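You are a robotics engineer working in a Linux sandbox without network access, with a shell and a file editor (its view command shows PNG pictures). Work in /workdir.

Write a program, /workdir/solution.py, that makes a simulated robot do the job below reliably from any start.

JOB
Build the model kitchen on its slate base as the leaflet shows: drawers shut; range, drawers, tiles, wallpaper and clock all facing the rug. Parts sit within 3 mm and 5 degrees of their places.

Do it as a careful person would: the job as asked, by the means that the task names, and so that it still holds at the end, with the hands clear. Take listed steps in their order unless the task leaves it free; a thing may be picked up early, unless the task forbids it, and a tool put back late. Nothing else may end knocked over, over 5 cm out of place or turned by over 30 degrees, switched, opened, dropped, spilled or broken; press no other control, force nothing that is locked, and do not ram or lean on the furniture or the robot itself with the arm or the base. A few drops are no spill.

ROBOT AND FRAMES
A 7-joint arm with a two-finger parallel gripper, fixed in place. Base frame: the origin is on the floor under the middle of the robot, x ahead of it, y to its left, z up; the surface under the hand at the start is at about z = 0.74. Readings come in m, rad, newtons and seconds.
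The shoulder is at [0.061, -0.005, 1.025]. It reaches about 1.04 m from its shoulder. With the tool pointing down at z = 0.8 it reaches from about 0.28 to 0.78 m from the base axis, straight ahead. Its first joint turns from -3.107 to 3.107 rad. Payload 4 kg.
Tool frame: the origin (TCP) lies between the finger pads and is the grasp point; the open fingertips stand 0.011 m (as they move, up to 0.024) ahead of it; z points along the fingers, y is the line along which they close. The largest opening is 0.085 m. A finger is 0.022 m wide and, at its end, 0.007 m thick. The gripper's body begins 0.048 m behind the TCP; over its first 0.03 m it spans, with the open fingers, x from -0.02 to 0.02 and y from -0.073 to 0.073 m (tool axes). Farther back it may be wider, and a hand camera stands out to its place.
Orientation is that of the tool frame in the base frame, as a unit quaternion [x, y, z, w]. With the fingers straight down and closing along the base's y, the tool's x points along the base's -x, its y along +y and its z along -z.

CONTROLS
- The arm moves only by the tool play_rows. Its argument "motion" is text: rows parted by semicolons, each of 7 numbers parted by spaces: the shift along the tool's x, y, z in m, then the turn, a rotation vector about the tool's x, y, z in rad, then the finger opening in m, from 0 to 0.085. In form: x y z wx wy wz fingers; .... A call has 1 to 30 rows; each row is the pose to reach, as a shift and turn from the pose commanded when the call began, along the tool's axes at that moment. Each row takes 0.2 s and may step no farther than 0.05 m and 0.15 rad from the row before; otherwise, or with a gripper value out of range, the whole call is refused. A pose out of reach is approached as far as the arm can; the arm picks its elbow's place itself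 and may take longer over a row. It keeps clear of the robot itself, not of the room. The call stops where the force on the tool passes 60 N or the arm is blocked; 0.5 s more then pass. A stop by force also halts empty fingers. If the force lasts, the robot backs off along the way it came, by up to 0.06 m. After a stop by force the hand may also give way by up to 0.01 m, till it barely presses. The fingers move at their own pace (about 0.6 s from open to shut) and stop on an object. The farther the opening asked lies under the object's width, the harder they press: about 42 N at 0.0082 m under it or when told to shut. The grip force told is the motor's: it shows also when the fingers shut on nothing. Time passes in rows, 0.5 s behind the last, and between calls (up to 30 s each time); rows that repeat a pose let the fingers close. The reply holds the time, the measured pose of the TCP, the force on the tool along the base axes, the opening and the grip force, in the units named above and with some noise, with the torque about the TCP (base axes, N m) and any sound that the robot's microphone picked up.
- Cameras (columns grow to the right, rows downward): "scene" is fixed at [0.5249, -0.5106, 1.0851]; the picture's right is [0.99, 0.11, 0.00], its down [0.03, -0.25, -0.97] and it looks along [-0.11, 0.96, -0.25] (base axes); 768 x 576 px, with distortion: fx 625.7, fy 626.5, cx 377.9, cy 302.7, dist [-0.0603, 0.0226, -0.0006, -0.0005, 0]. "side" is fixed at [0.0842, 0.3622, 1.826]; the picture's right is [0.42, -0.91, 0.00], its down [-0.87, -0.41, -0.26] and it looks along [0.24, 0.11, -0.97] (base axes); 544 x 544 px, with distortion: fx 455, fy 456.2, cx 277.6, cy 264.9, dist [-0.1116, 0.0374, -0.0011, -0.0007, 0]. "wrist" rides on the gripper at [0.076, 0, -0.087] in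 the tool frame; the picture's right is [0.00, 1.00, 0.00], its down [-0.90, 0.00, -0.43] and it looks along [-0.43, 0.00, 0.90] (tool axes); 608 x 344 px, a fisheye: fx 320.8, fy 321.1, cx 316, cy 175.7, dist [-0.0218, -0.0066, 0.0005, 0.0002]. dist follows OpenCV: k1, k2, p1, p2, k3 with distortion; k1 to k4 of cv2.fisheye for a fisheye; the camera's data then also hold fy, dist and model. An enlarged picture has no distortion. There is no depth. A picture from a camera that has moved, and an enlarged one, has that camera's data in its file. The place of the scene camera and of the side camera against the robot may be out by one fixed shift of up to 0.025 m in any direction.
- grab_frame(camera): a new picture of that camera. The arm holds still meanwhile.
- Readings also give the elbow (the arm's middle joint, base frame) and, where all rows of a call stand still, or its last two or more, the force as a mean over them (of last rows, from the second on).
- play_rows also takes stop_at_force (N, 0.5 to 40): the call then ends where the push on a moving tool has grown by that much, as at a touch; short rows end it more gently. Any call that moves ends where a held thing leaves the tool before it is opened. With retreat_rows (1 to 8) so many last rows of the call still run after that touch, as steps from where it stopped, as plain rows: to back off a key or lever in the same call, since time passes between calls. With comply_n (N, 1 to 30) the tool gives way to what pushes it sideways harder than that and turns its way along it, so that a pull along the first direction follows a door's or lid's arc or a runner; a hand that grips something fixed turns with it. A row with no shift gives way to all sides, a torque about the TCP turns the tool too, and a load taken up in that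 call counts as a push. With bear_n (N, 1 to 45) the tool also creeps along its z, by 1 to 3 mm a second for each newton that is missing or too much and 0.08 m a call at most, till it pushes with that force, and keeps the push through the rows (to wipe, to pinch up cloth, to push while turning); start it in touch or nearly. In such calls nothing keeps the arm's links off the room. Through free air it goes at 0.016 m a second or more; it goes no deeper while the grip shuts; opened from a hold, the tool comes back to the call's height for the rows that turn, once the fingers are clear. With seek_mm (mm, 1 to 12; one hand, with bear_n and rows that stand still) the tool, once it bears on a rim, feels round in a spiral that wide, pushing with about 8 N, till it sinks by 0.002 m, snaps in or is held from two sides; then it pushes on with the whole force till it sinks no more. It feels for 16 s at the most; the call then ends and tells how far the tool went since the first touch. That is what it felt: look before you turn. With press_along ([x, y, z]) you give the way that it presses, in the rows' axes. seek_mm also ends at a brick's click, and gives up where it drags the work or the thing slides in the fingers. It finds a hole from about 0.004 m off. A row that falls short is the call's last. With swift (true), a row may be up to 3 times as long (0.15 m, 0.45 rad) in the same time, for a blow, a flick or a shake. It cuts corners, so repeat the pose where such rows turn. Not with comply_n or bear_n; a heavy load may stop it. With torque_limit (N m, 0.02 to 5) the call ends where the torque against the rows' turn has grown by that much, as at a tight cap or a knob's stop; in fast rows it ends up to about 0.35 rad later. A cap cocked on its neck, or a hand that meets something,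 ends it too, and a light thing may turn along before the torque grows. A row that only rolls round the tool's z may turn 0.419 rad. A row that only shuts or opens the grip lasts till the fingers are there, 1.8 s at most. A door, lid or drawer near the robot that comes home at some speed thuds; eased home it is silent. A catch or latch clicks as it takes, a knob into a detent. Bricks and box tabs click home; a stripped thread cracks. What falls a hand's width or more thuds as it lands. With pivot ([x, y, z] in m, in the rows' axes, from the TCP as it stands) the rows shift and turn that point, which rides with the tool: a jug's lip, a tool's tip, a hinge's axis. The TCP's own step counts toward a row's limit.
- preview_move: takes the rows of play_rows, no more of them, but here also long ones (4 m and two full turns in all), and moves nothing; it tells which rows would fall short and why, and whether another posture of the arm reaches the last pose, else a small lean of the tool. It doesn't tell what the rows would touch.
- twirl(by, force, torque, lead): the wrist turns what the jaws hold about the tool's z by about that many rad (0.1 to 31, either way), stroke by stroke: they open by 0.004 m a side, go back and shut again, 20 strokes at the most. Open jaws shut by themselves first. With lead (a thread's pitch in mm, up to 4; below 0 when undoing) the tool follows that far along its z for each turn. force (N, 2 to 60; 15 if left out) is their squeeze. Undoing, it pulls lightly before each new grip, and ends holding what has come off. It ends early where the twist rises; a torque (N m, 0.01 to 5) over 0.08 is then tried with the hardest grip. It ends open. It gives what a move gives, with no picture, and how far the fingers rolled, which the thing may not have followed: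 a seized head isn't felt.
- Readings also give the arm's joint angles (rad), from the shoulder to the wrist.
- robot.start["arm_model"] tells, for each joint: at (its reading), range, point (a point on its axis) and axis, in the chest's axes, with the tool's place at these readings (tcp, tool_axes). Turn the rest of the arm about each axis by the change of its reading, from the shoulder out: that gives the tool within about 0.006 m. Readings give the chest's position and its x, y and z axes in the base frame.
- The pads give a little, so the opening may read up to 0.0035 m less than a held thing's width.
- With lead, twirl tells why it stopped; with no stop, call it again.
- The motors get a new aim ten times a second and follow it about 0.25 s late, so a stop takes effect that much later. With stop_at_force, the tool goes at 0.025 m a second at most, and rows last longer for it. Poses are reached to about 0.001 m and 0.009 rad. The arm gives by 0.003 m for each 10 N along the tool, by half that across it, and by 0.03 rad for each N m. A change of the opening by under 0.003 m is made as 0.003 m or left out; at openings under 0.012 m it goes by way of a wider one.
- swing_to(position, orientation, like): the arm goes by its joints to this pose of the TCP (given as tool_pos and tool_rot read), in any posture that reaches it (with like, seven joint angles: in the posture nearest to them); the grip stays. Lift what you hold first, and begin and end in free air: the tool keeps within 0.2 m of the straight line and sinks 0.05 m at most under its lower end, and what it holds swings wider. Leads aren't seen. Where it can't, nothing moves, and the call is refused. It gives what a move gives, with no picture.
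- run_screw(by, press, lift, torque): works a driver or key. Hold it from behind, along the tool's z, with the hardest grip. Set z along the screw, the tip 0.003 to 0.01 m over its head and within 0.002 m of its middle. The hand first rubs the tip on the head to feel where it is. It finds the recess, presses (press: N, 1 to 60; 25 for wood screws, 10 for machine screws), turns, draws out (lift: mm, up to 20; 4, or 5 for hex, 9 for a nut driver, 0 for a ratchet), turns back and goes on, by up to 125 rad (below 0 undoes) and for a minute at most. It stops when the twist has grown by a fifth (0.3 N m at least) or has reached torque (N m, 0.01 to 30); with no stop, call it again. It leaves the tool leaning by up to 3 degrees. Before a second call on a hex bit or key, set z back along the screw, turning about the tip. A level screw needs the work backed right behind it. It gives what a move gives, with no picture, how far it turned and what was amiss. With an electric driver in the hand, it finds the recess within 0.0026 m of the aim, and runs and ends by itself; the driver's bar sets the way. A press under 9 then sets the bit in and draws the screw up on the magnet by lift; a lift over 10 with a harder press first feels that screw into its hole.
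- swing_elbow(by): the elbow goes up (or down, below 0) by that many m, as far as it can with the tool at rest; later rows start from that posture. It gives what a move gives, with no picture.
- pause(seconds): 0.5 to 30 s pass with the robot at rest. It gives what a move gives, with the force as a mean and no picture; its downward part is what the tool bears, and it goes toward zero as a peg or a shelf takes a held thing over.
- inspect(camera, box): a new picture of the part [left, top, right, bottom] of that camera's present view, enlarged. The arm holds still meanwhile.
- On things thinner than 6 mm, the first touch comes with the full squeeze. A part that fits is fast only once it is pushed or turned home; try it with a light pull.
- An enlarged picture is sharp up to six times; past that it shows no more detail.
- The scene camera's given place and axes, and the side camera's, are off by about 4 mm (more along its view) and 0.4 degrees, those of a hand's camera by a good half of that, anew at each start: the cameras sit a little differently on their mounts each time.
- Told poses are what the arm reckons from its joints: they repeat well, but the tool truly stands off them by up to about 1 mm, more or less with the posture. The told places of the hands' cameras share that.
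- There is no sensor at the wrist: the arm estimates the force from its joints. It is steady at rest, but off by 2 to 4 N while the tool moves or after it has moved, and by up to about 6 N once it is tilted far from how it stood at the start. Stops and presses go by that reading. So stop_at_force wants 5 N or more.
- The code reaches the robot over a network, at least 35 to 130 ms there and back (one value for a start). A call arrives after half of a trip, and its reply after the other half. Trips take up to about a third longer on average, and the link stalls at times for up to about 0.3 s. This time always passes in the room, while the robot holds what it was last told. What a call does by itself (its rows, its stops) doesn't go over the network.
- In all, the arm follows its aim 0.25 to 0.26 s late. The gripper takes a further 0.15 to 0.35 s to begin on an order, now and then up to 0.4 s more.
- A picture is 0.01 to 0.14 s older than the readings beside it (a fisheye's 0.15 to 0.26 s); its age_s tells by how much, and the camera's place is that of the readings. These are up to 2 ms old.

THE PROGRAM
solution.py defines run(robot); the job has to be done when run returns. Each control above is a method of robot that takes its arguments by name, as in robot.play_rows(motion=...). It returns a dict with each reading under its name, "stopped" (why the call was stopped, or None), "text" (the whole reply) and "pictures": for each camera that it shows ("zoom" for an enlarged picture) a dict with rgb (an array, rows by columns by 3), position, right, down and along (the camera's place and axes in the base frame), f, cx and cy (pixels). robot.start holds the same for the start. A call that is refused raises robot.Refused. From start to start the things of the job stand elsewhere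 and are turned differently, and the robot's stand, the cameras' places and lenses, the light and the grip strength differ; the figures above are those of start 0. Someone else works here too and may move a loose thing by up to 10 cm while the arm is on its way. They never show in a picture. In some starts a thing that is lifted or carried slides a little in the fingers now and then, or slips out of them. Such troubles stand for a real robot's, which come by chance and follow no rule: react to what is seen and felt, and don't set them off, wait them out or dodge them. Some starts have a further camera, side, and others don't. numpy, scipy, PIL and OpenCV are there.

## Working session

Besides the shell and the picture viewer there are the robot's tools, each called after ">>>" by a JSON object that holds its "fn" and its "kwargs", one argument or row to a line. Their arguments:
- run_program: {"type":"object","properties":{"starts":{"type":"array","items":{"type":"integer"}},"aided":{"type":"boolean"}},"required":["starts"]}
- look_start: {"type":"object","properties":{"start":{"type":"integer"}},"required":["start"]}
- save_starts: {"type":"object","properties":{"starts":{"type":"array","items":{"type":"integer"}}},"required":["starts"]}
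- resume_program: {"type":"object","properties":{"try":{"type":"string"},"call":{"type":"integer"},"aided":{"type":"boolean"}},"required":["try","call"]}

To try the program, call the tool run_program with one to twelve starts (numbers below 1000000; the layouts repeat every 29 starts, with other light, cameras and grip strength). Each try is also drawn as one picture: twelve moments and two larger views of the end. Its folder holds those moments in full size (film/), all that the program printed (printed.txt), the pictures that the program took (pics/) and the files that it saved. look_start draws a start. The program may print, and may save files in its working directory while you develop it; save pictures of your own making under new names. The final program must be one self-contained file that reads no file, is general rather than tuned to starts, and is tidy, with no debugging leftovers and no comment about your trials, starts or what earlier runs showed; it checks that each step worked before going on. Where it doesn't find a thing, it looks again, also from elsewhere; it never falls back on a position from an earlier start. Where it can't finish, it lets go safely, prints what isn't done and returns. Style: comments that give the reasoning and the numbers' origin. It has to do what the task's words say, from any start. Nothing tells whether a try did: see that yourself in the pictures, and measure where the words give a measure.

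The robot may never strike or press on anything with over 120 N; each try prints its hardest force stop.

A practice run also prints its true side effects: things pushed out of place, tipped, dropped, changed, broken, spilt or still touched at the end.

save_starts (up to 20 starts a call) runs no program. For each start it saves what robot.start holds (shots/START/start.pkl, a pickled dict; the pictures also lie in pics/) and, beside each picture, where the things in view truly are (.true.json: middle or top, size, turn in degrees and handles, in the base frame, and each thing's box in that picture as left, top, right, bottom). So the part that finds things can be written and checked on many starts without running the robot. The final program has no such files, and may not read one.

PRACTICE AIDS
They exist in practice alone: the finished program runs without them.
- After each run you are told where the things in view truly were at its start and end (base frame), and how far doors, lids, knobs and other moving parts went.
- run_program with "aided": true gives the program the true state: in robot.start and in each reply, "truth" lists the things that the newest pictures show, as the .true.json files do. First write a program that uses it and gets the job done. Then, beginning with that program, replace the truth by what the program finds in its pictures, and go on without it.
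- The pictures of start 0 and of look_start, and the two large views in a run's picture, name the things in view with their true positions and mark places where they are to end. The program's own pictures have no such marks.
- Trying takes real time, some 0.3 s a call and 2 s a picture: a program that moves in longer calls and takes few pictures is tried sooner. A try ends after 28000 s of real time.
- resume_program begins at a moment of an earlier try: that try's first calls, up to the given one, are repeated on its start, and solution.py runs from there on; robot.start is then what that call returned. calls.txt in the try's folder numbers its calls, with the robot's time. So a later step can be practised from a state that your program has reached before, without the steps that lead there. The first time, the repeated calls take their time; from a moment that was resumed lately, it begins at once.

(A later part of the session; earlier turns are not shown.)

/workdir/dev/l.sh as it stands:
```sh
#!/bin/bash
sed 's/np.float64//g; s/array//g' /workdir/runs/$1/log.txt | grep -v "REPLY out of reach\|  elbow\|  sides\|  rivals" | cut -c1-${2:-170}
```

```bash
cd /workdir; dev/l.sh 048_start25 130 | awk '/=== 14 /{p=1} /=== 17 vase/{n++} p&&n<2' | grep -v "low way" | head -130
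```

```text
[1742] === 14 tile panel
[1763]   fit#252 rack 0.55 1195 [ 3.   -1.79  0.  ] 0.0 
[1763]   fit#252 tile panel 0.58 1184 [1.5  1.85 0.08] -0.0 lean 0.95
[1763] plan tile panel 1 0.028
[1763]   nip 1 9.0 20.0
[1773]   fit#253 rack 0.73 637 [-1.59  1.35  0.  ] -0.1 
[1773]   fit#253 tile panel 0.90 400 [-2.73  0.74 -0.04] 0.2 lean 0.71
[1775]   fit#254 rack 0.76 1102 [-1.53  1.29  0.  ] -0.0 
[1775]   fit#254 tile panel 0.89 730 [ 1.36 -1.46 -0.  ] 0.1 lean 0.62
[1780]   gripped 6.9 6.945905176512967 38.4 [-0.21 -2.04 -0.96]
[1783]   panel#255 0.89 136 [ 0.   -0.19  0.04] [ 3.22 -0.73  0.22] 6.3
[1783]   notch [ 1.14  4.85 -1.47] [ 3.05 -0.69  0.42] [-0.62 -3.52 -1.72]
[1786]   panel#256 0.70 139 [ 0.   -0.14  0.  ] [ 0.38 -0.49 -0.02] 6.3
[1786]   notch [-0.07  0.96 -0.76] [ 0.82 -0.39 -0.31] [ 1.89 -0.27  0.27]
[1789]   touched [-0.    0.65 -0.49] [ 0.05 -1.    3.89]
[1793]   gripped 5.9 6.0 39.8 [-0.34 -1.66  1.63]
[1796]   panel#257 0.93 119 [-0.5  -0.11  0.01] [ 0.08 -0.72  0.24] 5.9
[1807]   panel#258 0.93 113 [ 0.   -0.03 -0.  ] [-0.03 -0.03  0.02] 5.9
[1809]   fit#259 base 0.91 984 [-0.11  0.32  0.  ] -0.0 
[1812]   touched [ 0.56 -0.   -0.39] [-0.72 -2.95  4.38]
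[1814]   panel#260 0.93 113 [ 0.   -0.02  0.  ] [-0.05 -0.06  0.  ] 5.9
[1819]   fit#261 base 0.79 2052 [ 0.05 -0.25 -0.  ] 0.0 
[1820]   panel#262 0.93 113 [ 0. -0.  0.] [ 0.05 -0.02  0.01] 5.9
[1822]   corner [-3.5   0.33 18.36] [-0.02  1.75  0.09]
[1824]   feel [ 0.  0. -0.] [-0.32 -0.02  0.07] [ 0.86  0.31 -2.26]
[1826]   ease 4 [-1.34 -0.17  0.48] [0.02 0.45 0.09] [-0.6   1.4  -1.57]
[1828]   ease 7 [-1.53  0.03  0.83] [0.04 0.63 0.09] [-0.11  1.39 -0.72]
[1830]   ease 9 [-0.57  0.03  0.26] [ 0.07  0.37 -0.01] [-0.13  0.61 -1.14]
[1833]   ease 16 [0.6  0.04 0.14] [ 0.02  0.15 -0.01] [ 0.37 -0.65 -2.19]
[1854]   fit#266 tile panel 0.48 1294 [1.14 0.1  0.02] 0.4 lean 0.89
[1854]   slotted#266 0.58 1447 [0.86 0.15 1.59] [ 0.16 -0.09 -0.08]
[1854] BUILT 14 tile panel [0.86 0.15 1.59] -0.1
[1854] CHECKPOINT 14 1449
[1854] === 15 mantel
[1875]   fit#268 mantel 0.57 1620 [-0.94 -0.35  0.  ] 0.2 
[1875]   fit#268 mantel 0.57 1619 [-0.49  0.34  0.  ] -0.3 
[1875]   marks 0.45
[1875]   marks 0.17
[1875] stage mantel 0.8 [ 0.    0.07 -1.  ] 4 [-0.  0.  1.] [0. 0. 1.]
[1884]   fit#269 mantel 0.93 461 [-0.15  0.35  0.  ] -0.0 
[1884]   fit#269 mantel 0.93 461 [-0.15  0.35  0.  ] -0.0 
[1886]   fit#270 mantel 0.94 394 [ 0.16 -0.39  0.  ] -0.0 
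[1886]   fit#270 mantel 0.91 855 [-0.11 -0.    0.  ] -0.0 
[1889]   fit#271 mantel 0.92 300 [ 0.38 -0.62 -0.  ] -0.1 
[1889]   fit#271 mantel 0.90 1153 [-0.   -0.07  0.  ] -0.0 
[1890]   gripped 19.5 19.8 31.8 [ 2.15 -1.5  -1.66]
[1906]   held#273 0.72
[1908]   held#274 0.83
[1911]   lowered [-0.07  0.25  0.87] [ 0.32 -1.77 -1.23]
[1916]   fit#276 mantel 0.82 871 [-0.35  0.55 -0.  ] 0.2 
[1930]   fit#278 mantel 0.71 1793 [ 0.04  0.01 -0.  ] -0.0 
[1930]   fit#278 mantel 0.67 1792 [ 0.01  0.02 -0.  ] -0.0 
[1930]   marks 0.57
[1930]   marks 0.09
[1930] plan mantel 0.34 [ 0.    0.   26.34] [ 0.  0. -1.] 0.0398 0.0318
[1939]   fit#279 mantel 0.89 476 [0.53 0.06 0.  ] 0.1 
[1939]   fit#279 mantel 0.89 476 [0.53 0.06 0.  ] 0.1 
[1941]   fit#280 mantel 0.83 388 [ 0.37  0.04 -0.  ] 0.0 
[1941]   fit#280 mantel 0.85 863 [ 0.2 -0.  -0. ] 0.0 
[1944]   fit#281 mantel 0.90 289 [-0.14 -0.07 -0.  ] 0.0 
[1944]   fit#281 mantel 0.87 1153 [-0.04 -0.02 -0.  ] 0.0 
[1946]   gripped 19.1 19.8 40.6 [ 0.44 -1.81 -1.05]
[1947]   fit#282 mantel 0.90 246 [-0.06  0.17 -0.  ] 0.0 
[1964]   held#283 0.85
[1967]   held#285 0.83
[1968]   fit#286 tile panel 0.89 218 [ 0.65 -0.99 -0.01] 0.1 lean 2.71
[1972]   held#287 0.85
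[1975]   feel [0. 0. 0.] [-0.31  0.5   1.46] [ 1.26 -1.83  1.86]
[1977]   ease 4 [-0.79  0.13  1.19] [ 0.28  0.68 -0.14] [-1.12  1.19  1.16]
[1979]   ease 7 [-0.5   1.45  3.2 ] [ 0.09  0.3  -0.03] [-0.09  0.03  3.51]
[1979] STUCK mantel
[1988]   held#288 0.66
[1991]   held#290 0.60
[1992]   fit#291 tile panel 0.82 484 [-0.47  0.73  0.  ] -0.2 lean 0.39
[1997]   held#292 0.65
[2000]   feel [0. 0. 0.] [ 0.01 -0.1   0.15] [ 1.81 -0.96 -1.28]
[2002]   ease 4 [-0.37 -0.05 -0.14] [-0.13  0.42  0.23] [ 1.28 -0.21 -0.51]
[2004]   ease 7 [-0.07  1.55  3.23] [0.14 0.11 0.27] [ 1.93 -1.16  3.65]
[2004] STUCK mantel
[2014]   held#293 0.66
[2016]   held#295 0.66
[2018]   fit#296 tile panel 0.87 463 [0.13 0.35 0.01] 0.1 lean 0.13
[2021]   held#297 0.71
[2024]   feel [0. 0. 0.] [0.1  0.24 0.51] [ 0.03 -1.83 -0.66]
[2026]   ease 4 [0.12 0.52 0.51] [ 0.   -0.5  -0.01] [-1.37 -2.77  0.11]
[2028]   ease 7 [-1.4   0.53  2.83] [ 0.19 -0.59  0.09] [-1.36 -1.06  3.06]
[2028] STUCK mantel
[2034] TROUBLE the mantel does not go onto the tile panel
[2057]   held#298 0.43
[2057] SLID 0.88 [ 0.12 -0.05  2.5 ] [-0.02 -0.84 -0.02]
[2060]   held#299 0.83
[2063]   lowered [-0.22 -0.39  0.94] [-0.02 -1.33 -0.03]
[2068]   fit#301 mantel 0.94 906 [-0.16 -0.2   0.  ] 0.0 
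[2071] === 15 mantel
[2083]   fit#303 mantel 0.60 1813 [0.81 0.39 0.  ] 0.0 
[2083]   fit#303 mantel 0.57 1813 [0.81 0.39 0.  ] 0.0 
[2083]   marks 0.46
[2083]   marks 0.12
[2083] plan mantel 0.26 [ 0.    0.   26.34] [ 0.  0. -1.] 0.0398 0.0318
[2087]   fit#304 mantel 0.95 476 [-1.18 -0.26  0.  ] 0.0 
[2087]   fit#304 mantel 0.95 476 [-1.18 -0.26  0.  ] 0.0 
[2089]   fit#305 mantel 0.93 385 [ 0.5  -0.55  0.  ] -0.0 
[2089]   fit#305 mantel 0.71 862 [ 0.09 -0.14  0.  ] 0.0 
[2092]   fit#306 mantel 0.95 289 [ 0.39 -0.08  0.  ] -0.0 
[2092]   fit#306 mantel 0.77 1143 [ 0.34 -0.14  0.  ] -0.1 
[2094]   gripped 19.1 19.8 30.7 [-1.36 -2.26 -2.5 ]
[2095]   fit#307 mantel 0.92 246 [0.23 0.   0.  ] 0.1 
[2110]   held#308 0.80
[2113]   held#310 0.83
[2114]   fit#311 tile panel 0.89 220 [ 0.57 -0.92 -0.01] 0.1 lean 2.75
[2118]   held#312 0.84
[2120]   feel [0. 0. 0.] [-0.49 -0.03  0.81] [ 2.5  -1.85  0.41]
[2122]   ease 4 [-0.64 -0.35  0.32] [ 0.12  0.4  -0.17] [0.41 0.05 0.56]
[2124]   ease 7 [-0.23  0.68  3.06] [ 0.33 -0.05 -0.17] [-0.83  0.77  5.01]
[2124] STUCK mantel
[2133]   held#313 0.58
[2133] SLID 0.86 [-0.19 -0.03  0.12] [-0.02  2.26 -0.1 ]
[2138]   held#315 0.86
[2139]   fit#316 tile panel 0.82 478 [-0.62  0.73 -0.  ] -0.3 lean 0.63
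[2143]   held#317 0.86
[2146]   feel [0. 0. 0.] [-0.51  0.47  0.7 ] [-0.65 -1.57 -0.31]
[2148]   ease 4 [0.02 0.21 0.38] [-0.04  0.47  0.02] [-2.57  0.3   0.11]
[2150]   ease 7 [0.42 0.49 2.37] [0.3  0.31 0.02] [-2.05 -0.39  2.07]
[2152]   ease 9 [0.61 1.44 4.56] [ 0.51 -0.32  0.03] [-2.3  -0.76  6.13]
[2152] STUCK mantel
[2162]   held#318 0.62
[2164]   held#320 0.56
[2164] SLID 0.86 [-0.39  0.02 -0.27] [ 0.    1.68 -0.02]
[2169]   fit#321 tile panel 0.79 446 [-0.04  0.07 -0.  ] 0.1 lean 0.13
[2173]   held#322 0.87
```

```bash
cd /workdir; cat src/k_panel.py
```

```text
# ---------------------------------------------------------------- the two panels

RACK_SLOT_DEPTH, RACK_SLOT_WIDTH = 18.5 * MM, 8 * MM
# The camera is 76 mm off the pads. Gripped this near to its end, a panel shows it that end down to the foot.
FROM_END, NIP = 58 * MM, 5.5 * MM
SLOT_TRIES = np.array([0, 0.4, -0.4, 0.8, -0.8, 1.3, -1.3]) * MM  # a slot is 0.6 mm wider than its panel
BEVEL = 0.5 * MM  # by which the rounded corner of a panel seems to stand back
PANEL_ROOM = 9 * MM  # by which the fingers open wider than a panel
SLACK_GRIP = 3.5 * MM  # the same at first, so that a panel that rocks after a finger is stopped before it tips


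def panel_grasp(kind, side, depth, skew=0.0):
    """The tool's pose on a panel's top edge, near the end on that side, and the gap that the panel fills.

    Fingers that lean forward by `skew` touch it with just the front pad's tip and along the back of its top.
    """
    length, half, height = kind.shape.hi
    lean, width = turn(EX * skew), 2 * half * np.cos(skew) + depth * np.sin(skew)
    tip = np.array([side * (length - FROM_END), -half, height - depth]) + lean @ EY * width / 2
    R = lean @ np.c_[side * EX, -side * EY, -EZ]
    return pose(tip - R[:, 2] * fingertip(width), R), width


def nip_depth(kind, skew):
    """The depth at which the back pad overlaps the panel by NIP."""
    return (NIP + 2 * kind.shape.hi[1] * np.sin(skew)) / np.cos(skew)


def edge_on(view, C, half, height):
    """Finds a panel's end in a picture that looks down along it. C is about the pose of its top corner, x outward.

    Returns how far out that corner truly is, how far out the toe under it, and how far aside the toe.
    The outline narrows from the corner to the toe. Slots and shadows would fit a toe as well, so all of
    it is scored at once, to the pixel; the panel is brighter than the slate.
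    """
    light = view.packed[..., 0] * TONE_STEP
    slopes = [(cv2.Sobel(light, -1, *d, scale=1 / 8), np.ones(size)) for d, size in (((1, 0), (1, 9)), ((0, 1), (9, 1)))]
    sideways, downward = (slope / (cv2.dilate(np.abs(slope), near) + EDGE_CONTRAST) for slope, near in slopes)

    def at(*xyz):
        return view.project(apply(C, np.stack(np.broadcast_arrays(*xyz), -1)))

    def support(a, b, peaks, count):
        """Pixels of edge along the lines from a to b, less what chance gives."""
        u = (a[..., None, :] + (np.arange(count)[:, None] + 0.5) / count * (b - a)[..., None, :])
        return (sample(peaks, u.reshape(-1, count, 2)).mean(1).reshape(u.shape[:-2]) - 0.3) * np.linalg.norm(b - a, axis=-1)

    corner, toe = np.ix_(spaced(0.02, 0.5 * MM), spaced(0.04, 0.4 * MM))
    sides = [(y, sideways * np.sign((at(0, 0, 0) - at(0, y, 0))[0])) for y in (-half, half)]
    tops = sum(support(at(-0.022, y, 0), at(corner, y, 0), np.abs(peaks), 60) for y, peaks in sides)
    sides = [(y, np.maximum(peaks, -0.5 * peaks)) for y, peaks in sides]
    asides, scores = spaced(4 * MM, 0.3 * MM), []
    for aside in asides:
        ends = [support(at(corner, y, 0), at(toe, aside + y, -height), peaks, 20) for y, peaks in sides]
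        foot = support(at(toe, aside - 0.8 * half, -height), at(toe, aside + 0.8 * half, -height), np.maximum(downward, 0), 5)
        scores.append(tops + sum(ends) + 4 * foot - (0.5 * np.abs(corner) + np.abs(toe) + 10 * abs(aside)) / MM)
    scores = np.where(at(toe, 0, -height)[..., 1] < at(corner, 0, 0)[..., 1] - 15, scores, -np.inf)
    k, i, j = np.unravel_index(scores.argmax(), scores.shape)
    return corner.flat[i] + BEVEL, toe.flat[j], asides[k]


class Stuck(Trouble):
    """The held part has met a rim."""


class PanelFitter(Fitter):
    """Draws the panels from their rack and sets them into the base."""

    nipped = False  # whether the held panel still has its foot in the rack
    first_grasp = None  # the tool's pose on the held panel before any sliding

    def fit_racked(self, panel, views, reaches=CLOSE_FIT):
        """Measures the rack and a panel in it, which may lean either way in its slot."""
        rack = self.world.all(RACK)[0]
        fit = self.fit(rack, views, reaches=reaches)
        if fit.share > SEEN and fit.length > 0.15 and not self.on_base(panel):
            panel.T, rack.T = fit.T @ inv(rack.T) @ panel.T, fit.T
        fit = self.fit(panel, views, reaches=reaches)
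        if fit.share < SEEN:
            raise Lost(panel, "has been moved")
        panel.T = fit.T

    def study_rack(self, panel):
        self.fit_racked(panel, self.slant_views(panel), (8, 6, 5, 4, 3) + CLOSE_FIT)

    def grip_point(self):
        """The point of the held panel in the middle of what the pads cover."""
        tip = apply(inv(self.hold), EZ * fingertip(self.arm.opening))
        return np.array([tip[0], 0, (tip[2] + self.held.shape.hi[2]) / 2])

    def measure_panel(self, nipped=False):
        """Finds the held panel's pose in the fingers; tells whether it has turned between the pads.

        Edge-on, only its top and its near end show. How far it has slid along the fingers takes a touch to tell.
        """
        (length, half, height), side = self.held.shape.hi, np.sign(self.hold[0, 0])
        view = self.arm.picture(apply(self.arm.tool @ self.hold, (side * (length - 0.015), 0, 0.75 * height)), 0.04)
        if not self.holding():
            raise Trouble(f"the {self.held.kind.name} has slipped out of the fingers")
        grip = pose(self.grip_point())
        shape, before = transformed(self.held.shape, inv(grip)), view.tool @ self.hold @ grip
        shape.grazing = 0.0
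        top, end = shape.p[:, 2] > shape.hi[2] - 0.1 * MM, side * shape.p[:, 0] > (side * shape.corners[:, 0]).max() - 0.1 * MM
        toe = end & (shape.p[:, 2] < shape.lo[2] + 0.1 * MM)
        if nipped:  # its foot is still in the rack, and it is seen aslant with its pattern beside the edges
            shape, slack = shape.weighted(np.where(toe, 4, top != end)), (0, MM, 0, 0.02, 0.006, 0.005)
            fit = max((refine(shape, before @ pose(EY * y * MM) @ spin(EX * lean * DEG), [view], (2, 1.2, 0.7, 0.5), slack)
                       for y in (0, -1) for lean in np.arange(-3, 3.1)), key=lambda fit: fit.evidence)
        else:
            T, ridge, across = before, shape.weighted(1 * (top & (side * (shape.p[:, 0] + grip[0, 3]) < length - 0.012))), (0, 0.3 * MM, 0, 0.02, 0, 0.005)
            for _ in range(2):
                T = refine(ridge, T, [view], (2.5, 1.2, 0.7, 0.4), (0, 0.5 * MM, 0, 0, 0, 0.005)).T
                # It seems thicker or thinner where it has slid.
                i, _, normal, offset, _, _ = view.match(ridge, T, 0.4 * MM)
                swell = np.median(offset * np.sign(normal @ T[:3, 1] * ridge.p[i, 1])) if len(i) else 0
                out, toe_out, aside = edge_on(view, T @ inv(grip) @ flat(side * length, 0, height, np.arccos(side)), half + swell, height)
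                T = T @ pose(EX * side * out, turn(side * np.array([aside, out - toe_out, 0]) / height))
            T = refine(shape.weighted(4 * toe), T, [view], (0.7, 0.5), (0, 0, 0, 0, 0.003, 0)).T
            fit = refine(shape.weighted(1 * (top != end)), T, [view], (0.7, 0.5, 0.5), across)
        D = inv(before) @ fit.T
        log(f"  panel#{len(SAVED) - 1} {fit.share:.2f} {fit.length / MM:.0f}", D[:3, 3] / MM, turn_of(D) / DEG, round(self.arm.opening / MM, 1))  # DEV
        SAVED[-1].setdefault("fits", []).append((self.held.kind.name, fit.T @ inv(grip)))  # DEV
        SAVED[-1]["hold"] = self.hold  # DEV
        if fit.share > SEEN:
            self.hold = inv(view.tool) @ fit.T @ inv(grip)
        elif not nipped:
            raise Trouble(f"the {self.held.kind.name} does not show in the fingers")
        return abs(turn_of(D)[1]) > 0.8 * DEG

    def touch_down(self, T):
        """Presses the held panel onto what it stands on at that pose, which tells how deep in the fingers it is.

        Returns whether the arm was held up; in a weak grip the panel may slide up the fingers instead.
        """
        for _ in range(4):
            self.way_back.append(self.arm.aim)
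            stopped = not self.arm.follow([moved(self.arm.aim, -self.error(T) - EZ * 3.5 * MM)], 0.004, True, stop_at_force=1.5 * TOUCH)
            self.arm.pause()
            above = self.error(T)[2]
            log("  touched", self.error(T) / MM, self.arm.force)  # DEV
            self.hold = self.hold @ pose(EZ * -above)
            if stopped or above > -2.5 * MM:
                return True
        return False

    def reach_round(self, panel, G, opening):
        """Brings the open fingers round the racked panel, along their own direction, and looks again on the way."""
        self.arm.grip, views = opening, []
        self.go(panel.T @ G @ pose(EZ * -0.06))
        for back in (0.035, 0.0):
            views.append(self.picture(apply(panel.T, G[:3, 3] + 0.03 * (G[:3, 0] - EZ)), 0.07))
            self.fit_racked(panel, views)
            self.enter(panel.T @ G @ pose(EZ * -back), **({} if back else {"stop_at_force": TOUCH}))

    def grip_panel(self, panel, G, width, squeeze):
        self.arm.set_grip(width - squeeze)
        self.arm.pause()
        log("  gripped", round(self.arm.opening / MM, 1), width / MM, self.arm.reply["grasp_force"], self.arm.force)  # DEV
        if self.arm.opening < width - 2.5 * MM:
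            raise Lost(panel, "is not in the fingers")
        self.world.things.remove(panel)
        self.held, self.hold, self.width, self.way_back, self.first_grasp = panel, inv(G), 2 * panel.shape.hi[1], [], G

    def draw(self, upright):
        """Lifts the held panel out of its slot. It would wedge there, and take the rack along, if it leant by over 2 degrees."""
        top = self.held.shape.hi * [0, 0, 1]
        shift = apply(upright, top) - apply(self.arm.aim @ self.hold, top)
        self.move([moved(self.arm.aim, shift + EZ * z) for z in (0.002, RACK_SLOT_DEPTH + 0.005)], stride=0.004)

    def stand_out(self, panel, upright, side, depth):
        """Gets a panel into a deep grip that fingers parallel to it cannot get to in the rack.

        Leaning fingers twist it the more the deeper they grip. So they only nip its edge, and draw it up
        and forward until it leans in the mouth of its slot. That holds its foot while they slide down it.
        """
        kind, half = panel.kind, panel.shape.hi[1]

        def notched(lean, inside=1.0, short=0.0):
            """Leaning over the slot's front rim, that far into the slot, or `short` of as far as it then goes."""
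            inside = min(inside, (RACK_SLOT_WIDTH - 2 * half * np.cos(lean)) / np.sin(lean) - short)
            return upright @ pose((0, -RACK_SLOT_WIDTH / 2, RACK_SLOT_DEPTH), turn(EX * lean)) @ pose((0, half, -inside))

        def nip_fits(skew):
            G, width = panel_grasp(kind, side, nip_depth(kind, skew), skew)
            return self.fits_hand([panel.T @ G @ pose(EZ * -0.06), panel.T @ G, moved(upright @ G, EZ * 0.015)], width + PANEL_ROOM, panel)

        def slide_fits(lean):
            poses = [moved(notched(lean) @ panel_grasp(kind, side, d)[0], EZ * z) for d in (NIP, depth) for z in (0, 0.015)]
            return self.fits_hand(poses, 2 * half + PANEL_ROOM, panel)

        skew = next(filter(nip_fits, np.arange(6, 45) * DEG), None)
        freed = next(filter(slide_fits, np.arange(18, 26) * DEG), None)  # at less the tile panel would slip back down
        if skew is None or freed is None:
            raise Trouble(f"no way to take the {kind.name}")
        lean = freed + 2 * DEG
        log("  nip", side, skew / DEG, lean / DEG)  # DEV
        G, width = panel_grasp(kind, side, nip_depth(kind, skew), skew)
        self.reach_round(panel, G, width + PANEL_ROOM)
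        self.grip_panel(panel, G, width, width - 2 * half + 3 * MM)
        tilt, self.nipped = 0.0, True
        for stage in ([(1 * DEG, 17 * MM), (2 * DEG, 10 * MM), (3.5 * DEG, 6 * MM)], [(lean / 2, 4.5 * MM), (lean, 4.5 * MM)]):
            way = []
            for angle, inside in stage:
                # The nip is a hinge, and the fingers come parallel to the panel as that leans.
                self.hold = self.hold @ about(self.grip_point(), EX * skew * (angle - tilt) / lean)
                way.append(notched(angle, inside, MM) @ inv(self.hold))
                tilt = angle
            self.way_back += [self.arm.aim] + way[:-1]
            self.move(way, stride=0.005, pressing=True)
            self.measure_panel(nipped=True)
            log("  notch", self.error(notched(angle, inside, MM)) @ upright[:3, :3] / MM, turn_of(inv(notched(angle)) @ self.arm.tool @ self.hold) / DEG, self.arm.force)  # DEV
        self.touch_down(notched(lean))
        snap(self, kind.name[:4] + "a", upright[:3, 3] + EZ * 0.08)  # DEV
        self.release(2 * half + PANEL_ROOM)
        G, width = panel_grasp(kind, side, depth)
        self.way_back, self.nipped = [], False
        self.move([notched(lean) @ G], stride=0.008)
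        snap(self, kind.name[:4] + "b", upright[:3, 3] + EZ * 0.08)  # DEV
        self.grip_panel(panel, G, width, SQUEEZE)
        self.move([notched(freed, 4 * MM) @ G, moved(notched(freed) @ G, EZ * 0.015)], stride=0.004, pressing=True)
        self.measure_panel()
        snap(self, kind.name[:4] + "c", upright[:3, 3] + EZ * 0.08)  # DEV

    def fetch_panel(self, place):
        kind, rack, target = place.kind, self.world.all(RACK)[0], self.target(place)
        panel = self.world.all(kind)[0]
        self.arm.tag = "panel"  # DEV
        self.study_rack(panel)
        upright = panel.T if self.on_base(panel) else rack.T @ pose((inv(rack.T) @ panel.T)[0, 3] * EX + IN_RACK[kind][:3, 3])
        # The end nearer to the robot first; the deeper the grip, the more it can slide before the panel is lost.
        sides = sorted((1, -1), key=lambda side: polar(moved(upright, side * 0.05 * upright[:3, 0]))[1])
        for side, depth in itertools.product(sides, np.arange(32, 15, -4) * MM):
            G, width = panel_grasp(kind, side, depth)
            if self.fits_hand([target @ G, moved(target @ G, EZ * 0.05)], width + PANEL_ROOM, panel):
                break
        else:
            raise Trouble(f"no way to set the {kind.name} in")
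        log("plan", kind.name, side, depth)  # DEV
        if self.on_base(panel) or self.fits_hand([panel.T @ G, moved(panel.T @ G, EZ * 0.06)], width + PANEL_ROOM, panel):
            self.reach_round(panel, G, width + PANEL_ROOM)
            self.grip_panel(panel, G, width, SQUEEZE)
            self.measure_panel()
            self.draw(upright)
        else:
            self.stand_out(panel, upright, side, depth)
        return panel

    def rack_group(self):
        rack = self.world.all(RACK)[0]
        return [rack] + [panel for panel in self.loose(*IN_RACK) if gap(*panel.body, *rack.body, 0.01) < 5 * MM and panel.T[2, 2] > 0.9]

    def swing(self, side, angle):
        """How the rack moves when that end of it is pulled forward: friction holds a point 40 mm beyond its middle."""
        return about(apply(self.world.all(RACK)[0].T, (-side * 0.04, 0.021, 0)), EZ * -side * angle)

    def rack_hook(self, side, angle):
        """A way to swing the rack: with the fingers round an end of the wall, low down, where that juts out of it."""
        group, wall, length = self.rack_group(), self.world.all(WALL)[0], WALL.shape.hi[0] / MM
        ends = [(EY, box(side * (length - 14), side * length, -3.5, 3.5, z - 7, z + 7)) for z in (40, 55, 70)]
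        for grasp in grasps(WALL, [EZ], SKEWS[4:-4], ends):
            T, opening = wall.T @ grasp.G, grasp.openings[0]
            way = [self.swing(side, s * angle) @ T for s in (0.33, 0.67, 1)]
            if self.fits_hand([T @ pose(EZ * -0.06), T], opening, wall) and gap(hand(opening), T, *wall.body, 3 * MM) >= 3 * MM:
                if self.fits_hand(way + [way[-1] @ pose(EZ * -0.06)], opening, *group):
                    return grasp
        return None

    def swing_rack(self, side, angle):
        wall = self.world.all(WALL)[0]
        self.arm.tag = "drag"  # DEV
        self.study_rack(wall)
        grasp = self.rack_hook(side, angle)
        if grasp is None:
            raise Trouble("no way to move the rack")
        log("swing rack", side, angle / DEG, grasp.G[:3, 3] / MM, grasp.G[:3, 2], grasp.skew / DEG)  # DEV
        self.reach_round(wall, grasp.G, grasp.openings[0])
        self.arm.set_grip(grasp.openings[1] - 3 * MM)
        D, self.way_back = self.swing(side, angle), []
        self.move([self.swing(side, s * angle) @ self.arm.aim for s in (0.33, 0.67, 1)], stride=0.005, pressing=True, stop_at_force=2 * TOUCH)
        log("  swung", self.arm.force)  # DEV
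        snap(self, f"drag{len(SAVED)}", wall.T[:3, 3] + EZ * 0.08)  # DEV
        for thing in self.rack_group():
            thing.T = D @ thing.T
        self.arm.set_grip(grasp.openings[0])
        self.move([self.arm.aim @ pose(EZ * -0.06)])
        self.arm.grip = WIDE_OPEN
        self.find_group(self.rack_group())
        self.study_rack(wall)

    def slanted(self, place, corner, depth, along, slant=1.0):
        """The pose of a long part whose corner is `depth` into the slot and `along` it, and whose other end is 6 mm higher."""
        side = np.sign(corner[0])
        return self.target(place) @ flat(side * along, 0, place.sink - depth) @ about(corner, EY * slant * 3 * MM / corner[0])

    def fit_slotted(self, thing, place, views):
        """Measures a long part in its slot; either end of it may be up to the slot's depth too high."""
        T, length = self.target(place), thing.shape.hi[0]
        rises = [(0, 0), (1, 1)] + [pair for rise in (0.33, 0.67, 1) for pair in ((0, rise), (rise, 0))]
        poses = [T @ pose(EZ * place.sink * (left + right) / 2, turn(EY * place.sink * (left - right) / (2 * length))) @ spin(EX * lean * DEG)
                 for left, right in rises for lean in ((-1.5, 0, 1.5) if thing.kind in IN_RACK else (0,))]
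        slack = MM, 0.5 * MM if thing.kind in IN_RACK else 2 * MM, 1.5 * MM, 0.01, 0.01, 0.005
        others, ends = self.world.bodies(thing), np.outer((length, -length), EX)
        fits = [refine(thing.shape, U, views, (3,) + CLOSE_FIT, slack, others, blur=BLUR) for U in poses]
        # Its long level edges fit as well at other heights if it leans, but it cannot be lower than the slot's floor.
        fits = [fit for fit in fits if apply(inv(T) @ fit.T, ends)[:, 2].min() > -1.5 * MM]
        fit = max(fits + [self.fit(thing, views, T)], key=lambda fit: fit.share + 0.05 * (abs(fit.T[2, 3] - T[2, 3]) < 0.1 * MM))
        log(f"  slotted#{len(SAVED) - 1} {fit.share:.2f} {fit.length / MM:.0f}", (inv(T) @ fit.T)[:3, 3] / MM, turn_of(inv(T) @ fit.T) / DEG)  # DEV
        SAVED[-1].setdefault("fits", []).append((thing.kind.name, fit.T))  # DEV
        return fit

    def slant_views(self, thing):
        """Views of a long part from the front left and the front right."""
        self.arm.grip, X = WIDE_OPEN, apply(thing.T, 0.6 * thing.shape.hi * EZ)
        return self.looks((around(X, 0.04), 0.33, EZ + thing.T[:3, :3] @ (side, -0.9, 0), 0.17, [thing]) for side in (-0.5, 0.5))

    def ease_in(self, place, corner, along, beyond):
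        """Sets a long part in, one corner first and `along` short of the slot's end.

        Aiming `beyond` its place, the corner slides up to that end, so that the other one clears the rim.
        """
        thing, last = self.held, self.slanted(place, corner, 4 * MM, along)
        self.feel_in(last, 4 * MM, np.outer(SLOT_TRIES, last[:3, 1]))
        start = moved(self.arm.aim, -last[:3, 0] * (self.error(last) @ last[:3, 0]))
        for depth, along, slant in ((4 * MM, beyond, 1), (7 * MM, beyond, 0.7), (9 * MM, beyond / 2, 0.3), (place.sink, 0, 0)):
            T = self.slanted(place, corner, min(depth, place.sink), along, slant)
            self.enter(T @ inv(last) @ start, stride=0.002, pressing=True)
            self.arm.pause()
            log("  ease", round(depth / MM), self.error(T) @ T[:3, :3] / MM, turn_of(inv(T) @ self.arm.tool @ self.hold) / DEG, self.arm.force)  # DEV
            if self.error(T)[2] > 1.5 * MM + 0.15 * depth:
                snap(self, thing.kind.name[:4] + "stuck", T[:3, 3] + EZ * 0.05)  # DEV
                raise Stuck(f"the {thing.kind.name} stuck on its way in")
        self.release(self.width + SLACK_GRIP)
        self.arm.pause()
        self.arm.set_grip(self.width + PANEL_ROOM)
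        # It may have turned in the fingers with one end up on the rim, which shows only from the side.
        views = self.rise(thing)
        fit = self.fit_slotted(thing, place, views + self.slant_views(thing))
        snap(self, thing.kind.name[:4], self.base.T[:3, 3] + EZ * 0.08)  # DEV
        if fit.share < SEEN:
            raise Lost(thing, "did not stay where it was put", True)
        thing.T = fit.T
        if apply(inv(self.target(place)) @ fit.T, np.outer((1, -1), corner))[:, 2].max() > 2.5 * MM:
            raise Trouble(f"the {thing.kind.name} is not all the way in")

    def stand(self, T, again):
        """Stands the held panel on the base at that pose, which tells how deep it is in the fingers, and lifts it again.

        Tells whether it stood level; if not, the push has turned it between the pads.
        """
        panel = self.held
        self.steer(moved(T, EZ * 0.012))
        if not self.touch_down(T):
            raise Trouble(f"the {panel.kind.name} finds no footing")
        standing = self.arm.tool
        self.steer(moved(T, EZ * 0.005))
        self.way_back = []
        turned = self.measure_panel()
        if turned:
            self.hold = self.hold @ pose(EZ * (T[2, 3] - lowest([(panel.shape, standing @ self.hold)])))
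        far, angle = np.linalg.norm((inv(self.hold) - self.first_grasp)[:3, 3] * [0.5, 0, 1]), apart(inv(self.hold), self.first_grasp)[1]
        # If it turns again, or little is left of the grip, it stands between the loose fingers while they take a new one.
        if turned and again or not turned and (far > 7 * MM or angle > 6 * DEG):
            log("REGRIP", far / MM, angle / DEG)  # DEV
            self.steer(T, pressing=True)
            self.release(self.width + 4 * MM)
            self.move([pose(np.r_[panel.T[:2, 3], T[2, 3]], T[:3, :3]) @ self.first_grasp], stride=0.005)
            self.grip_panel(panel, self.first_grasp, self.width, SQUEEZE)
            return False
        return not turned

    def slot_in(self, place):
        """Sets a panel into the base. The picture shows its corner and the slot side by side."""
        corner, views, along = np.sign(self.hold[0, 0]) * self.held.shape.hi * EX, [], -3 * MM
        self.arm.tag = "slot"  # DEV
        behind = flat(0, 7.5 * MM, place.sink)  # on the strip of the base behind the slot

        def measure_base():
            views.append(self.picture(apply(self.target(place), 0.7 * corner + EZ * place.sink), 0.09))
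            self.shift(self.base, self.fit(self.base, views).T)

        self.go(moved(self.target(place) @ behind, EZ * 0.014) @ inv(self.hold))
        self.measure_panel()
        for attempt in range(6):
            measure_base()
            if self.stand(self.target(place) @ behind, attempt % 2):
                self.square_up(self.slanted(place, corner, -0.004, along))
                measure_base()
                if not self.measure_panel():
                    self.steer(self.slanted(place, corner, -0.003, along))
                    log("  corner", apply(inv(self.target(place)) @ self.arm.tool @ self.hold, corner) / MM - corner / MM, turn_of(inv(self.target(place)) @ self.arm.tool @ self.hold) / DEG)  # DEV
                    return self.ease_in(place, corner, along, 1.8 * MM)
            self.enter(moved(self.arm.aim, EZ * 0.008))
        raise Trouble(f"the {self.held.kind.name} keeps sliding in the fingers")

    def cap(self, place, plan):
        """Sets the mantel on the tile panel. It hides that from above, so the panel is measured from in front."""
        self.arm.tag = "mantel"  # DEV
        corner, along = np.sign(self.hold[0, 0]) * TILES.shape.hi * EX, 2 * MM
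        tiles, front = self.part_at(place.on), -self.target(place)[:3, 1]
        for aside in (0, 0.7 * MM, -0.7 * MM):  # the groove finds the panel's bevelled top from 0.8 mm off
            self.approach(place, np.eye(4), [EZ * (place.sink + height) + front * 0.022 for height in (0.025, 0.008)])
            tiles.T = moved(tiles.T, front * aside)
            self.square_up(self.slanted(place, corner, -0.006, along))
            self.check_hold()
            self.steer(self.slanted(place, corner, -0.003, along))
            try:
                return self.ease_in(place, corner, along, -0.8 * MM)
            except Stuck:
                log("STUCK mantel")  # DEV
                self.back_out()
        raise Trouble("the mantel does not go onto the tile panel")
```

```bash
cd /workdir; dev/l.sh 048_start25 130 | awk '/=== 15 /{n++} /=== 17 vase/{m++} n>=2&&m<2' | grep -v "low way" | sed -n '42,140p'; ls runs/048_start25 runs/048_start25/film | grep -v "cp_\|my_"
```

```text
[2187] TROUBLE the mantel does not go onto the tile panel
[2205]   held#323 0.57
[2205] SLID 0.91 [-0.41 -0.    2.48] [0.   0.91 0.04]
[2209]   held#324 0.88
[2212]   lowered [-0.64  0.19 -0.2 ] [-0.08 -0.84 -2.43]
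[2217]   fit#326 mantel 0.90 844 [-0.66  0.44  0.  ] -0.1 
[2219] === 15 mantel
[2232]   fit#328 mantel 0.60 1813 [1.1  0.52 0.  ] -0.1 
[2232]   fit#328 mantel 0.58 1813 [1.11 0.56 0.  ] -0.1 
[2232]   marks 0.45
[2232]   marks 0.14
[2232] plan mantel 0.26 [ 0.    0.   26.34] [ 0.  0. -1.] 0.0398 0.0318
[2235]   fit#329 mantel 0.94 477 [-0.99 -0.37  0.  ] 0.0 
[2235]   fit#329 mantel 0.94 477 [-0.99 -0.37  0.  ] 0.0 
[2237]   fit#330 mantel 0.94 382 [ 0.11 -0.38  0.  ] -0.0 
[2237]   fit#330 mantel 0.92 861 [ 0.06 -0.14  0.  ] -0.0 
[2240]   fit#331 mantel 0.94 286 [ 0.14 -0.22  0.  ] -0.0 
[2240]   fit#331 mantel 0.91 1146 [ 0.04 -0.05  0.  ] -0.0 
[2242]   gripped 19.1 19.8 30.9 [ 0.7  -1.2  -0.64]
[2243]   fit#332 mantel 0.92 243 [ 0.18 -0.2   0.  ] 0.1 
[2263]   held#333 0.81
[2266]   held#335 0.82
[2267]   fit#336 tile panel 0.88 219 [ 0.6  -0.99 -0.01] 0.0 lean 2.83
[2271]   held#337 0.83
[2274]   feel [0. 0. 0.] [-0.02 -0.07  1.11] [-0.83 -1.82  1.66]
[2276]   ease 4 [0.06 0.1  0.39] [0.11 0.36 0.07] [ 0.14 -0.58  1.33]
[2278]   ease 7 [0.01 0.83 3.16] [ 0.28  0.01 -0.09] [ 0.81 -1.28  3.75]
[2278] STUCK mantel
[2287]   held#338 0.65
[2290]   held#340 0.68
[2291]   fit#341 tile panel 0.81 492 [-0.8   0.52 -0.  ] -0.2 lean 0.35
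[2295]   held#342 0.67
[2298]   feel [0. 0. 0.] [-0.41  0.57 -0.13] [ 0.24 -0.28 -3.26]
[2300]   ease 4 [-0.03  0.36 -0.25] [ 0.    0.03 -0.13] [-0.1  -0.4  -2.66]
[2302]   ease 7 [-0.21  0.24 -0.34] [ 0.1   0.15 -0.13] [-0.08 -1.18 -3.63]
[2304]   ease 9 [ 0.11  0.25 -0.45] [ 0.15  0.2  -0.24] [-1.39 -1.   -3.77]
[2306]   ease 8 [0.44 0.18 0.35] [ 0.15 -0.35 -0.24] [-1.38 -1.02 -3.76]
[2338]   fit#346 mantel 0.48 2694 [-0.15  1.22  0.01] 0.3 
[2338]   slotted#346 0.63 2672 [-1.19  0.14  1.58] [-1.64  0.19  0.05]
[2338] BUILT 15 mantel [-0.18 -1.51  3.15] -0.1
[2338] CHECKPOINT 15 1890
[2338] === 16 plant
[2371]   fit#348 plant 0.78 132 [ 0.15 -0.2  -0.  ] 0.0 
[2371] plan plant 0.2 [ 0.    0.   31.37] [ 0.  0. -1.] 0.039 0.031
[2378]   fit#349 plant 0.94 61 [-0.18 -0.18  0.  ] 0.0 
[2378]   fit#349 plant 0.94 61 [-0.18 -0.18  0.  ] 0.0 
[2380]   fit#350 plant 0.93 63 [-0.39 -0.43  0.  ] -0.0 
[2380]   fit#350 plant 0.82 125 [-0.22 -0.26  0.  ] 0.0 
[2383]   fit#351 plant 0.96 70 [-0.25 -0.41  0.  ] -0.0 
[2383]   fit#351 plant 0.81 195 [-0.19 -0.27  0.  ] -0.0 
[2384]   gripped 18.5 19.0 36.3 [ 0.41 -0.9  -1.18]
[2386]   fit#352 plant 0.91 51 [-0.18 -0.2  -0.  ] -0.0 
[2402]   held#353 0.52
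[2402] SLID 0.82 [ 0.21  0.03 -1.98] [-0.01  0.78  0.  ]
[2404]   fit#354 mantel 0.68 620 [ 1.83  0.27 -0.05] 0.1 
[2406]   held#355 0.82
[2407]   fit#356 mantel 0.67 1160 [-0.07 -0.06 -0.01] 0.0 
[2409]   held#357 0.83
[2410]   fit#358 mantel 0.66 1655 [ 0.01 -0.07 -0.01] 0.0 
[2413]   feel [0. 0. 0.] [-0.19  0.14 -0.16] [ 0.56 -0.38 -0.93]
[2418]   fit#360 plant 0.78 88 [-0.32 -0.2   0.01] 0.0 
[2418] BUILT 16 plant [ 0.48 -0.2   3.13] 0.0
[2418] CHECKPOINT 16 1948
[2418] === 17 vase
[2437]   fit#362 vase 0.59 218 [-0.42  1.09 -0.  ] -0.0 
[2437] plan vase 0.53 [ 0.    0.   26.18] [ 0.  0. -1.] 0.0388 0.0308
[2446]   fit#363 vase 0.82 111 [-0.58 -0.35 -0.  ] -0.0 
[2446]   fit#363 vase 0.82 111 [-0.58 -0.35 -0.  ] -0.0 
[2448]   fit#364 vase 0.79 109 [ 0.01 -0.05  0.  ] -0.0 
[2448]   fit#364 vase 0.81 220 [ 0.   -0.02 -0.  ] -0.0 
[2451]   fit#365 vase 0.79 102 [-0.36 -0.14  0.  ] -0.0 
[2451]   fit#365 vase 0.79 321 [-0.08 -0.03  0.  ] -0.0 
[2452]   gripped 18.8 18.8 31.8 [-0.13 -0.28 -2.63]
[2454]   fit#366 vase 0.77 95 [-0.44 -0.45  0.  ] -0.0 
[2464]   held#367 0.78
[2466]   fit#368 mantel 0.66 757 [ 0.54 -0.74 -0.01] -0.1 
[2468]   held#369 0.76
[2469]   fit#370 mantel 0.65 1439 [ 0.03  0.05 -0.03] 0.0 
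[2471]   held#371 0.76
[2472]   fit#372 mantel 0.65 2095 [ 0.04  0.01 -0.04] 0.0 
[2475]   feel [0. 0. 0.] [0.52 0.43 1.74] [-0.65 -1.59  0.84]
[2481]   fit#374 vase 0.32 221 [ 1.83  0.53 -0.04] 0.0 
[2481] TROUBLE the vase did not stay where it was put
[2543] hunt#378 vase 0.50 -> -0.07 [-15.36  35.53 137.57] up [-0.   -0.96  0.27]
[2564] hunt#381 vase 0.29 -> 0.11 [-108.59   48.61  133.18] up [ 0.   -0.98  0.22]
[2586] hunt#384 vase 0.27 -> 0.06 [46.95  7.32 90.79] up [ 0.   -1.   -0.04]
[2682]   doubt 0.63
[2682] hunt#391 vase 0.62 -> 0.70 [ 12.91 184.26 -12.73] up [ 0.   -0.98 -0.19]
runs/048_start25:
calls.txt
film
film.png
log.pkl
log.txt
pics
printed.txt
solution.py

runs/048_start25/film:
00_0s.png
01_76s.png
02_173s.png
03_461s.png
04_796s.png
05_1093s.png
06_1492s.png
07_2036s.png
08_2646s.png
09_3253s.png
10_3799s.png
11_4292s.png
```

```bash
cd /workdir; cat src/j_build.py
```

```text
# ---------------------------------------------------------------- the leaflet's steps

class Place(NamedTuple):
    kind: Kind
    T: np.ndarray  # in the base's frame
    on: object  # the number of the place that it rests on; None for the base
    sink: float  # how far pegs or a slot take it in


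def leaflet_places():
    places = []

    def add(kind, on, x, y, z, sink):
        places.append(Place(kind, (np.eye(4) if on is None else places[on].T) @ flat(x * MM, y * MM, z * MM), on, sink * MM))
        return len(places) - 1

    carcasses = [add(CARCASS, None, x, PEG_ROW + 2.3, 0, 7) for x in (-97, 97)]
    for carcass, shelf in itertools.product(carcasses, (9.1, 28.6, 48.1)):
        add(DRAWER, carcass, 0, -4, shelf, 43)
    for carcass in carcasses:
        add(WORKTOP, carcass, 0, -2.3, 68.6, 4.4)
    stove = add(RANGE, None, 0, PEG_ROW, 0, 7)
    for kind, x in ((SCONES, -42), (LID, 6.2), (LID, 45.2)):
        add(kind, stove, x, 0.2, 71.5, 5.3)
    tiles = add(TILES, None, 0, TILE_SLOT, -16, 16)
    mantel = add(MANTEL, tiles, 0, 0, 122, 8)
    for kind, x, sink in ((PLANT, -64.9, 5.4), (VASE, -19.7, 5.4), (CLOCK, 60.2, 4.9)):
        add(kind, mantel, x, 0, 17.3, sink)
    add(WALL, None, 0, WALL_SLOT, -17.5, 17.5)
    return places


PLACES = leaflet_places()
NEAR_ENOUGH = 2.4 * MM, 4 * DEG  # the job allows 3 mm and 5 degrees; the rest is for the error of measuring
PEG_PLAY = 0.3 * MM  # the holes are 0.5 mm wider than the pegs on each side
DRAWER_PLAY = 1.3 * MM  # between a drawer's sides and the shelf above
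PEG_TRIES = np.vstack([np.zeros((1, 3)), lathe([(1.4 * MM, 0)], sides=6)[[0, 3, 1, 4, 2, 5]]])  # a peg's point finds a hole 1.3 mm off
PUSHING_TILTS = np.array([30, 24, 18, 14]) * DEG  # the fingertips lead; at under 11 degrees the knuckles would
PUSHING_GAP = 0.02  # they push at two points
DRAWER_FRONT = np.array([0, DRAWER.shape.lo[1], DRAWER.shape.middle[2]])


class Fitter(Handler):
    """Puts parts on their pegs and drawers into their carcasses."""

    def part_at(self, number):
        return self.base if number is None else next((thing for thing in self.world.things if thing.place == number), None)

    def target(self, place):
        """Where the part is to go: with what it rests on, but using the pegs' play so that errors do not add up."""
        ideal = self.base.T @ place.T
        if place.on is None:
            return ideal
        actual = self.part_at(place.on).T @ inv(PLACES[place.on].T) @ place.T
        return moved(actual, np.clip((ideal - actual)[:3, 3] / 2, -PEG_PLAY, PEG_PLAY) * [1, 1, 0] * (place.kind not in (DRAWER, MANTEL)))

    def shift(self, thing, T):
        """Notes a new pose of a thing, and of all that is built on it."""
        for number, place in enumerate(PLACES):
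            if self.part_at(number) and self.part_at(place.on) is thing:
                self.shift(self.part_at(number), T @ inv(thing.T) @ self.part_at(number).T)
        thing.T = T

    def built(self):
        return [self.part_at(number) for number in range(len(PLACES)) if self.part_at(number)]

    def fit_model(self, views, reaches=CLOSE_FIT):
        """Measures the base together with the parts that show from above and sit firmly on it."""
        firm = [thing for thing in self.built() if thing.kind in (WORKTOP, RANGE, SCONES, LID)]
        riders, others = [(thing.shape, inv(self.base.T) @ thing.T) for thing in firm], self.world.bodies(self.base, *firm)
        fit = refine(BASE.shape, self.base.T, views, reaches, level_slack(self.base.T, 2 * MM, 0.01), others, riders, BLUR)
        log(f"  model#{len(SAVED) - 1} {fit.share:.2f} {fit.length / MM:.0f}", (fit.T[:3, 3] - self.base.T[:3, 3]) / MM, f"{yaw_of(fit.T @ inv(self.base.T)) / DEG:.1f}")  # DEV
        return fit

    def loose(self, *kinds):
        return [thing for thing in self.world.things if thing.kind in kinds and thing.place is None]

    def plan_for(self, thing, source, place, world=None):
        target, ups, world = self.target(place), [source[2, :3], EZ], world or self.world
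        if place.kind is not DRAWER:
            return plan_move(world, thing, source, target, grasps(thing.kind, ups))
        # The camera has to be over the drawer's back, or else the drawer hides the carcass from it.
        out, options = -target[:3, 1], [grasp for grasp in grasps(DRAWER, ups, pinches=PINCHES[DRAWER][:1]) if grasp.G[1, 0] > 0]
        for depth in (0.029, 0.023):  # the hand lets go of it half way in
            way = np.vstack([np.outer(np.linspace(0, depth + 0.012, 4), out), STRAIGHT_UP[1:] + out * (depth + 0.012)])
            plan = plan_move(world, thing, source, moved(target, out * (place.sink - depth)), options, way)
            if plan:
                return plan
        return None

    def plan_stage(self, thing, place):
        """A move to a free spot that leaves the thing as nearly upright as can be, and handy for the next move."""
        kind, up = thing.kind, thing.T[2, :3]

        def handy(T):
            if T[2, 2] > 0.9:
                return place is None or self.plan_for(thing, T, place)
            rests = [rest for rest in kind.rests if rest[2, 2] > T[2, 2] + 0.5]
            return any(feasible(self.world, thing, T, grasps(kind, [T[2, :3], rest[2, :3]])) for rest in rests)

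        for skews in ((0,), SKEWS):
            for rest in [rest for rest in kind.rests if rest[2, 2] > up[2] - 0.3]:
                options = feasible(self.world, thing, thing.T, grasps(kind, [up, rest[2, :3]], skews))
                spots = self.free_spots(thing, rest) if options else []
                for yaw, spot in itertools.product(np.array([0, 1, -1, 2, -2, 3, -3, 4]) * np.pi / 4, spots):
                    T = pose(spot[:3, 3], turn(EZ * yaw) @ spot[:3, :3])
                    plan = plan_move(self.world, thing, thing.T, T, options)
                    if plan and handy(plan.target):
                        return plan
        return None

    def stage(self, thing, place=None):
        """Moves a loose part to a better spot; tells whether there was a way to."""
        plan = self.plan_stage(thing, place)
        if plan:
            log("stage", thing.kind.name, round(plan.cost, 2), plan.grasp.G[:3, 2], round(plan.grasp.skew / DEG), plan.source[2, :3], plan.target[2, :3])  # DEV
            self.take(thing, plan)
            self.set_down(plan.target, plan.release)
        return bool(plan)

    def approach(self, place, seat, shifts):
        """Brings the held part to these shifts from its seat, measuring from each where its support is."""
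        support, views = self.part_at(place.on), []
        self.go(moved(self.target(place) @ seat @ inv(self.hold), shifts[0]))
        for k, shift in enumerate(shifts):
            if k:
                self.steer(moved(self.target(place) @ seat, shift))
            self.check_hold()
            X = support.centre if support.shape.radius < 0.06 else self.target(place)[:3, 3]
            views.append(self.picture(X, min(support.shape.radius + 0.012, 0.1)))
            if support.kind is TILES and len(views) < 2:  # one view does not tell how it leans
                continue
            # The range's dark top hardly shows against the slate, so there the model is measured as a whole.
            anchor, fit = (self.base, self.fit_model(views)) if support.kind is RANGE else (support, self.fit(support, views))
            if fit.share < SEEN:
                raise Lost(anchor, "is not in its place", True)
            self.shift(anchor, fit.T)

    def seat(self, place, plan):
        thing, seat = self.held, inv(self.target(place)) @ plan.target
        self.arm.tag = "seat"  # DEV
        heights = list(place.sink + np.array([0.025, 0.01, 0.004]))
        if place.kind is RANGE:  # it goes down between the worktops with 2 mm to spare, so it is lined up above them
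            heights[:1] = CARCASS.shape.hi[2] + np.array([0.025, 0.012, -0.02])
        self.approach(place, seat, np.outer(heights, EZ))
        target = self.target(place) @ seat
        self.feel_in(target, place.sink, PEG_TRIES)
        self.release(plan.release)
        self.withdraw(thing, target)
        thing.T = thing.T @ inv(seat)
        if apart(thing.T, self.target(place))[0] > NEAR_ENOUGH[0]:
            raise Lost(thing, "stands beside its place", True)

    def slide_in(self, place, plan):
        drawer, carcass, out = self.held, self.part_at(place.on), -self.target(place)[:3, 1]
        depth = place.sink - apart(self.target(place), plan.target)[0]
        mouth = flat(0, -place.sink, DRAWER_PLAY / 2)
        self.arm.tag = "drawer"  # DEV
        self.approach(place, mouth, [out * 0.012 + EZ * 0.04, out * 0.012 + EZ * 0.015, out * 0.005])
        # A carcass tips too easily for the arm to feel it, so the camera watches it after each short step.
        for inside in (0.003, 0.009, depth):
            T = self.target(place) @ mouth @ flat(0, inside, 0)
            self.steer(T, stride=0.004, stop_at_force=TOUCH)
            fit = self.fit(carcass, [self.view_of(carcass)])
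            log("  inside", round(inside, 3), self.error(T) @ T[:3, :3] / MM, self.arm.force)  # DEV
            if fit.share < SEEN or apart(fit.T, carcass.T)[0] > 1.2 * MM or self.error(T) @ out > 1.5 * MM:
                raise Trouble("the drawer caught on the carcass")
        self.release(plan.release)
        self.way_back = []
        self.move([moved(self.arm.aim, out * 0.025)])
        self.push_shut(drawer, place)

    def pusher(self, drawer, shut):
        """The tool's pose on a drawer for pushing it shut: leaning, with the pads' upper corners on the middle of its front."""
        out, roll = -shut[:3, 1], np.pi * (shut[:3, 0] @ self.arm.aim[:3, 1] < 0)
        for tilt in PUSHING_TILTS:
            z = turn(EX * tilt) @ -EZ
            G = pose(DRAWER_FRONT - fingertip(PUSHING_GAP) * z - PAD_WIDTH / 2 * np.cross(EX, z), np.c_[np.cross(EX, z), EX, z] @ turn(EZ * roll))
            way = [moved(drawer.T @ G, out * 0.012), moved(shut @ G, out * 0.003), moved(shut @ G, out * 0.03 + EZ * 0.06)]
            # Leaning brings the wrist towards the shoulder, and at 0.25 m from it the elbow is at its stop.
            if min(np.linalg.norm(apply(T, EZ * -HAND) - SHOULDER) for T in way) > 0.275:
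                if self.world.clearance([(hand(PUSHING_GAP), T) for T in way], 2 * MM, [drawer]) > MM:
                    return G
        raise Trouble("no way to push the drawer shut")

    def push_shut(self, drawer, place):
        carcass, shut = self.part_at(place.on), self.target(place)
        self.arm.grip, out, G = PUSHING_GAP, -shut[:3, 1], self.pusher(drawer, shut)
        self.move([moved(drawer.T @ G, out * 0.012)])
        if self.fit(drawer, [self.view_of(carcass, 0.03)]).share < SEEN:
            raise Lost(drawer, "has not stayed in the carcass", True)
        # The last 6 mm go by position: the base would slide at 6 N, before a stop could take effect.
        self.enter(moved(shut @ G, out * 0.006), stride=0.005, stop_at_force=TOUCH)
        self.enter(moved(shut @ G, out * -0.3 * MM), stride=0.002, pressing=True)
        self.arm.pause()
        log("  pushed", (inv(shut) @ self.arm.tool - G)[:3, 3] / MM, round(np.arccos(-G[2, 2]) / DEG), self.arm.force)  # DEV
        drawer.T, views, self.way_back = shut, [], []
        for shift in (out * 0.015, out * 0.015 + EZ * 0.06):
            self.move([moved(self.arm.aim, shift)])
            views.append(self.view_of(carcass))
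        self.shift(carcass, self.fit(carcass, views).T)
        drawer.T = self.fit(drawer, views).T
```

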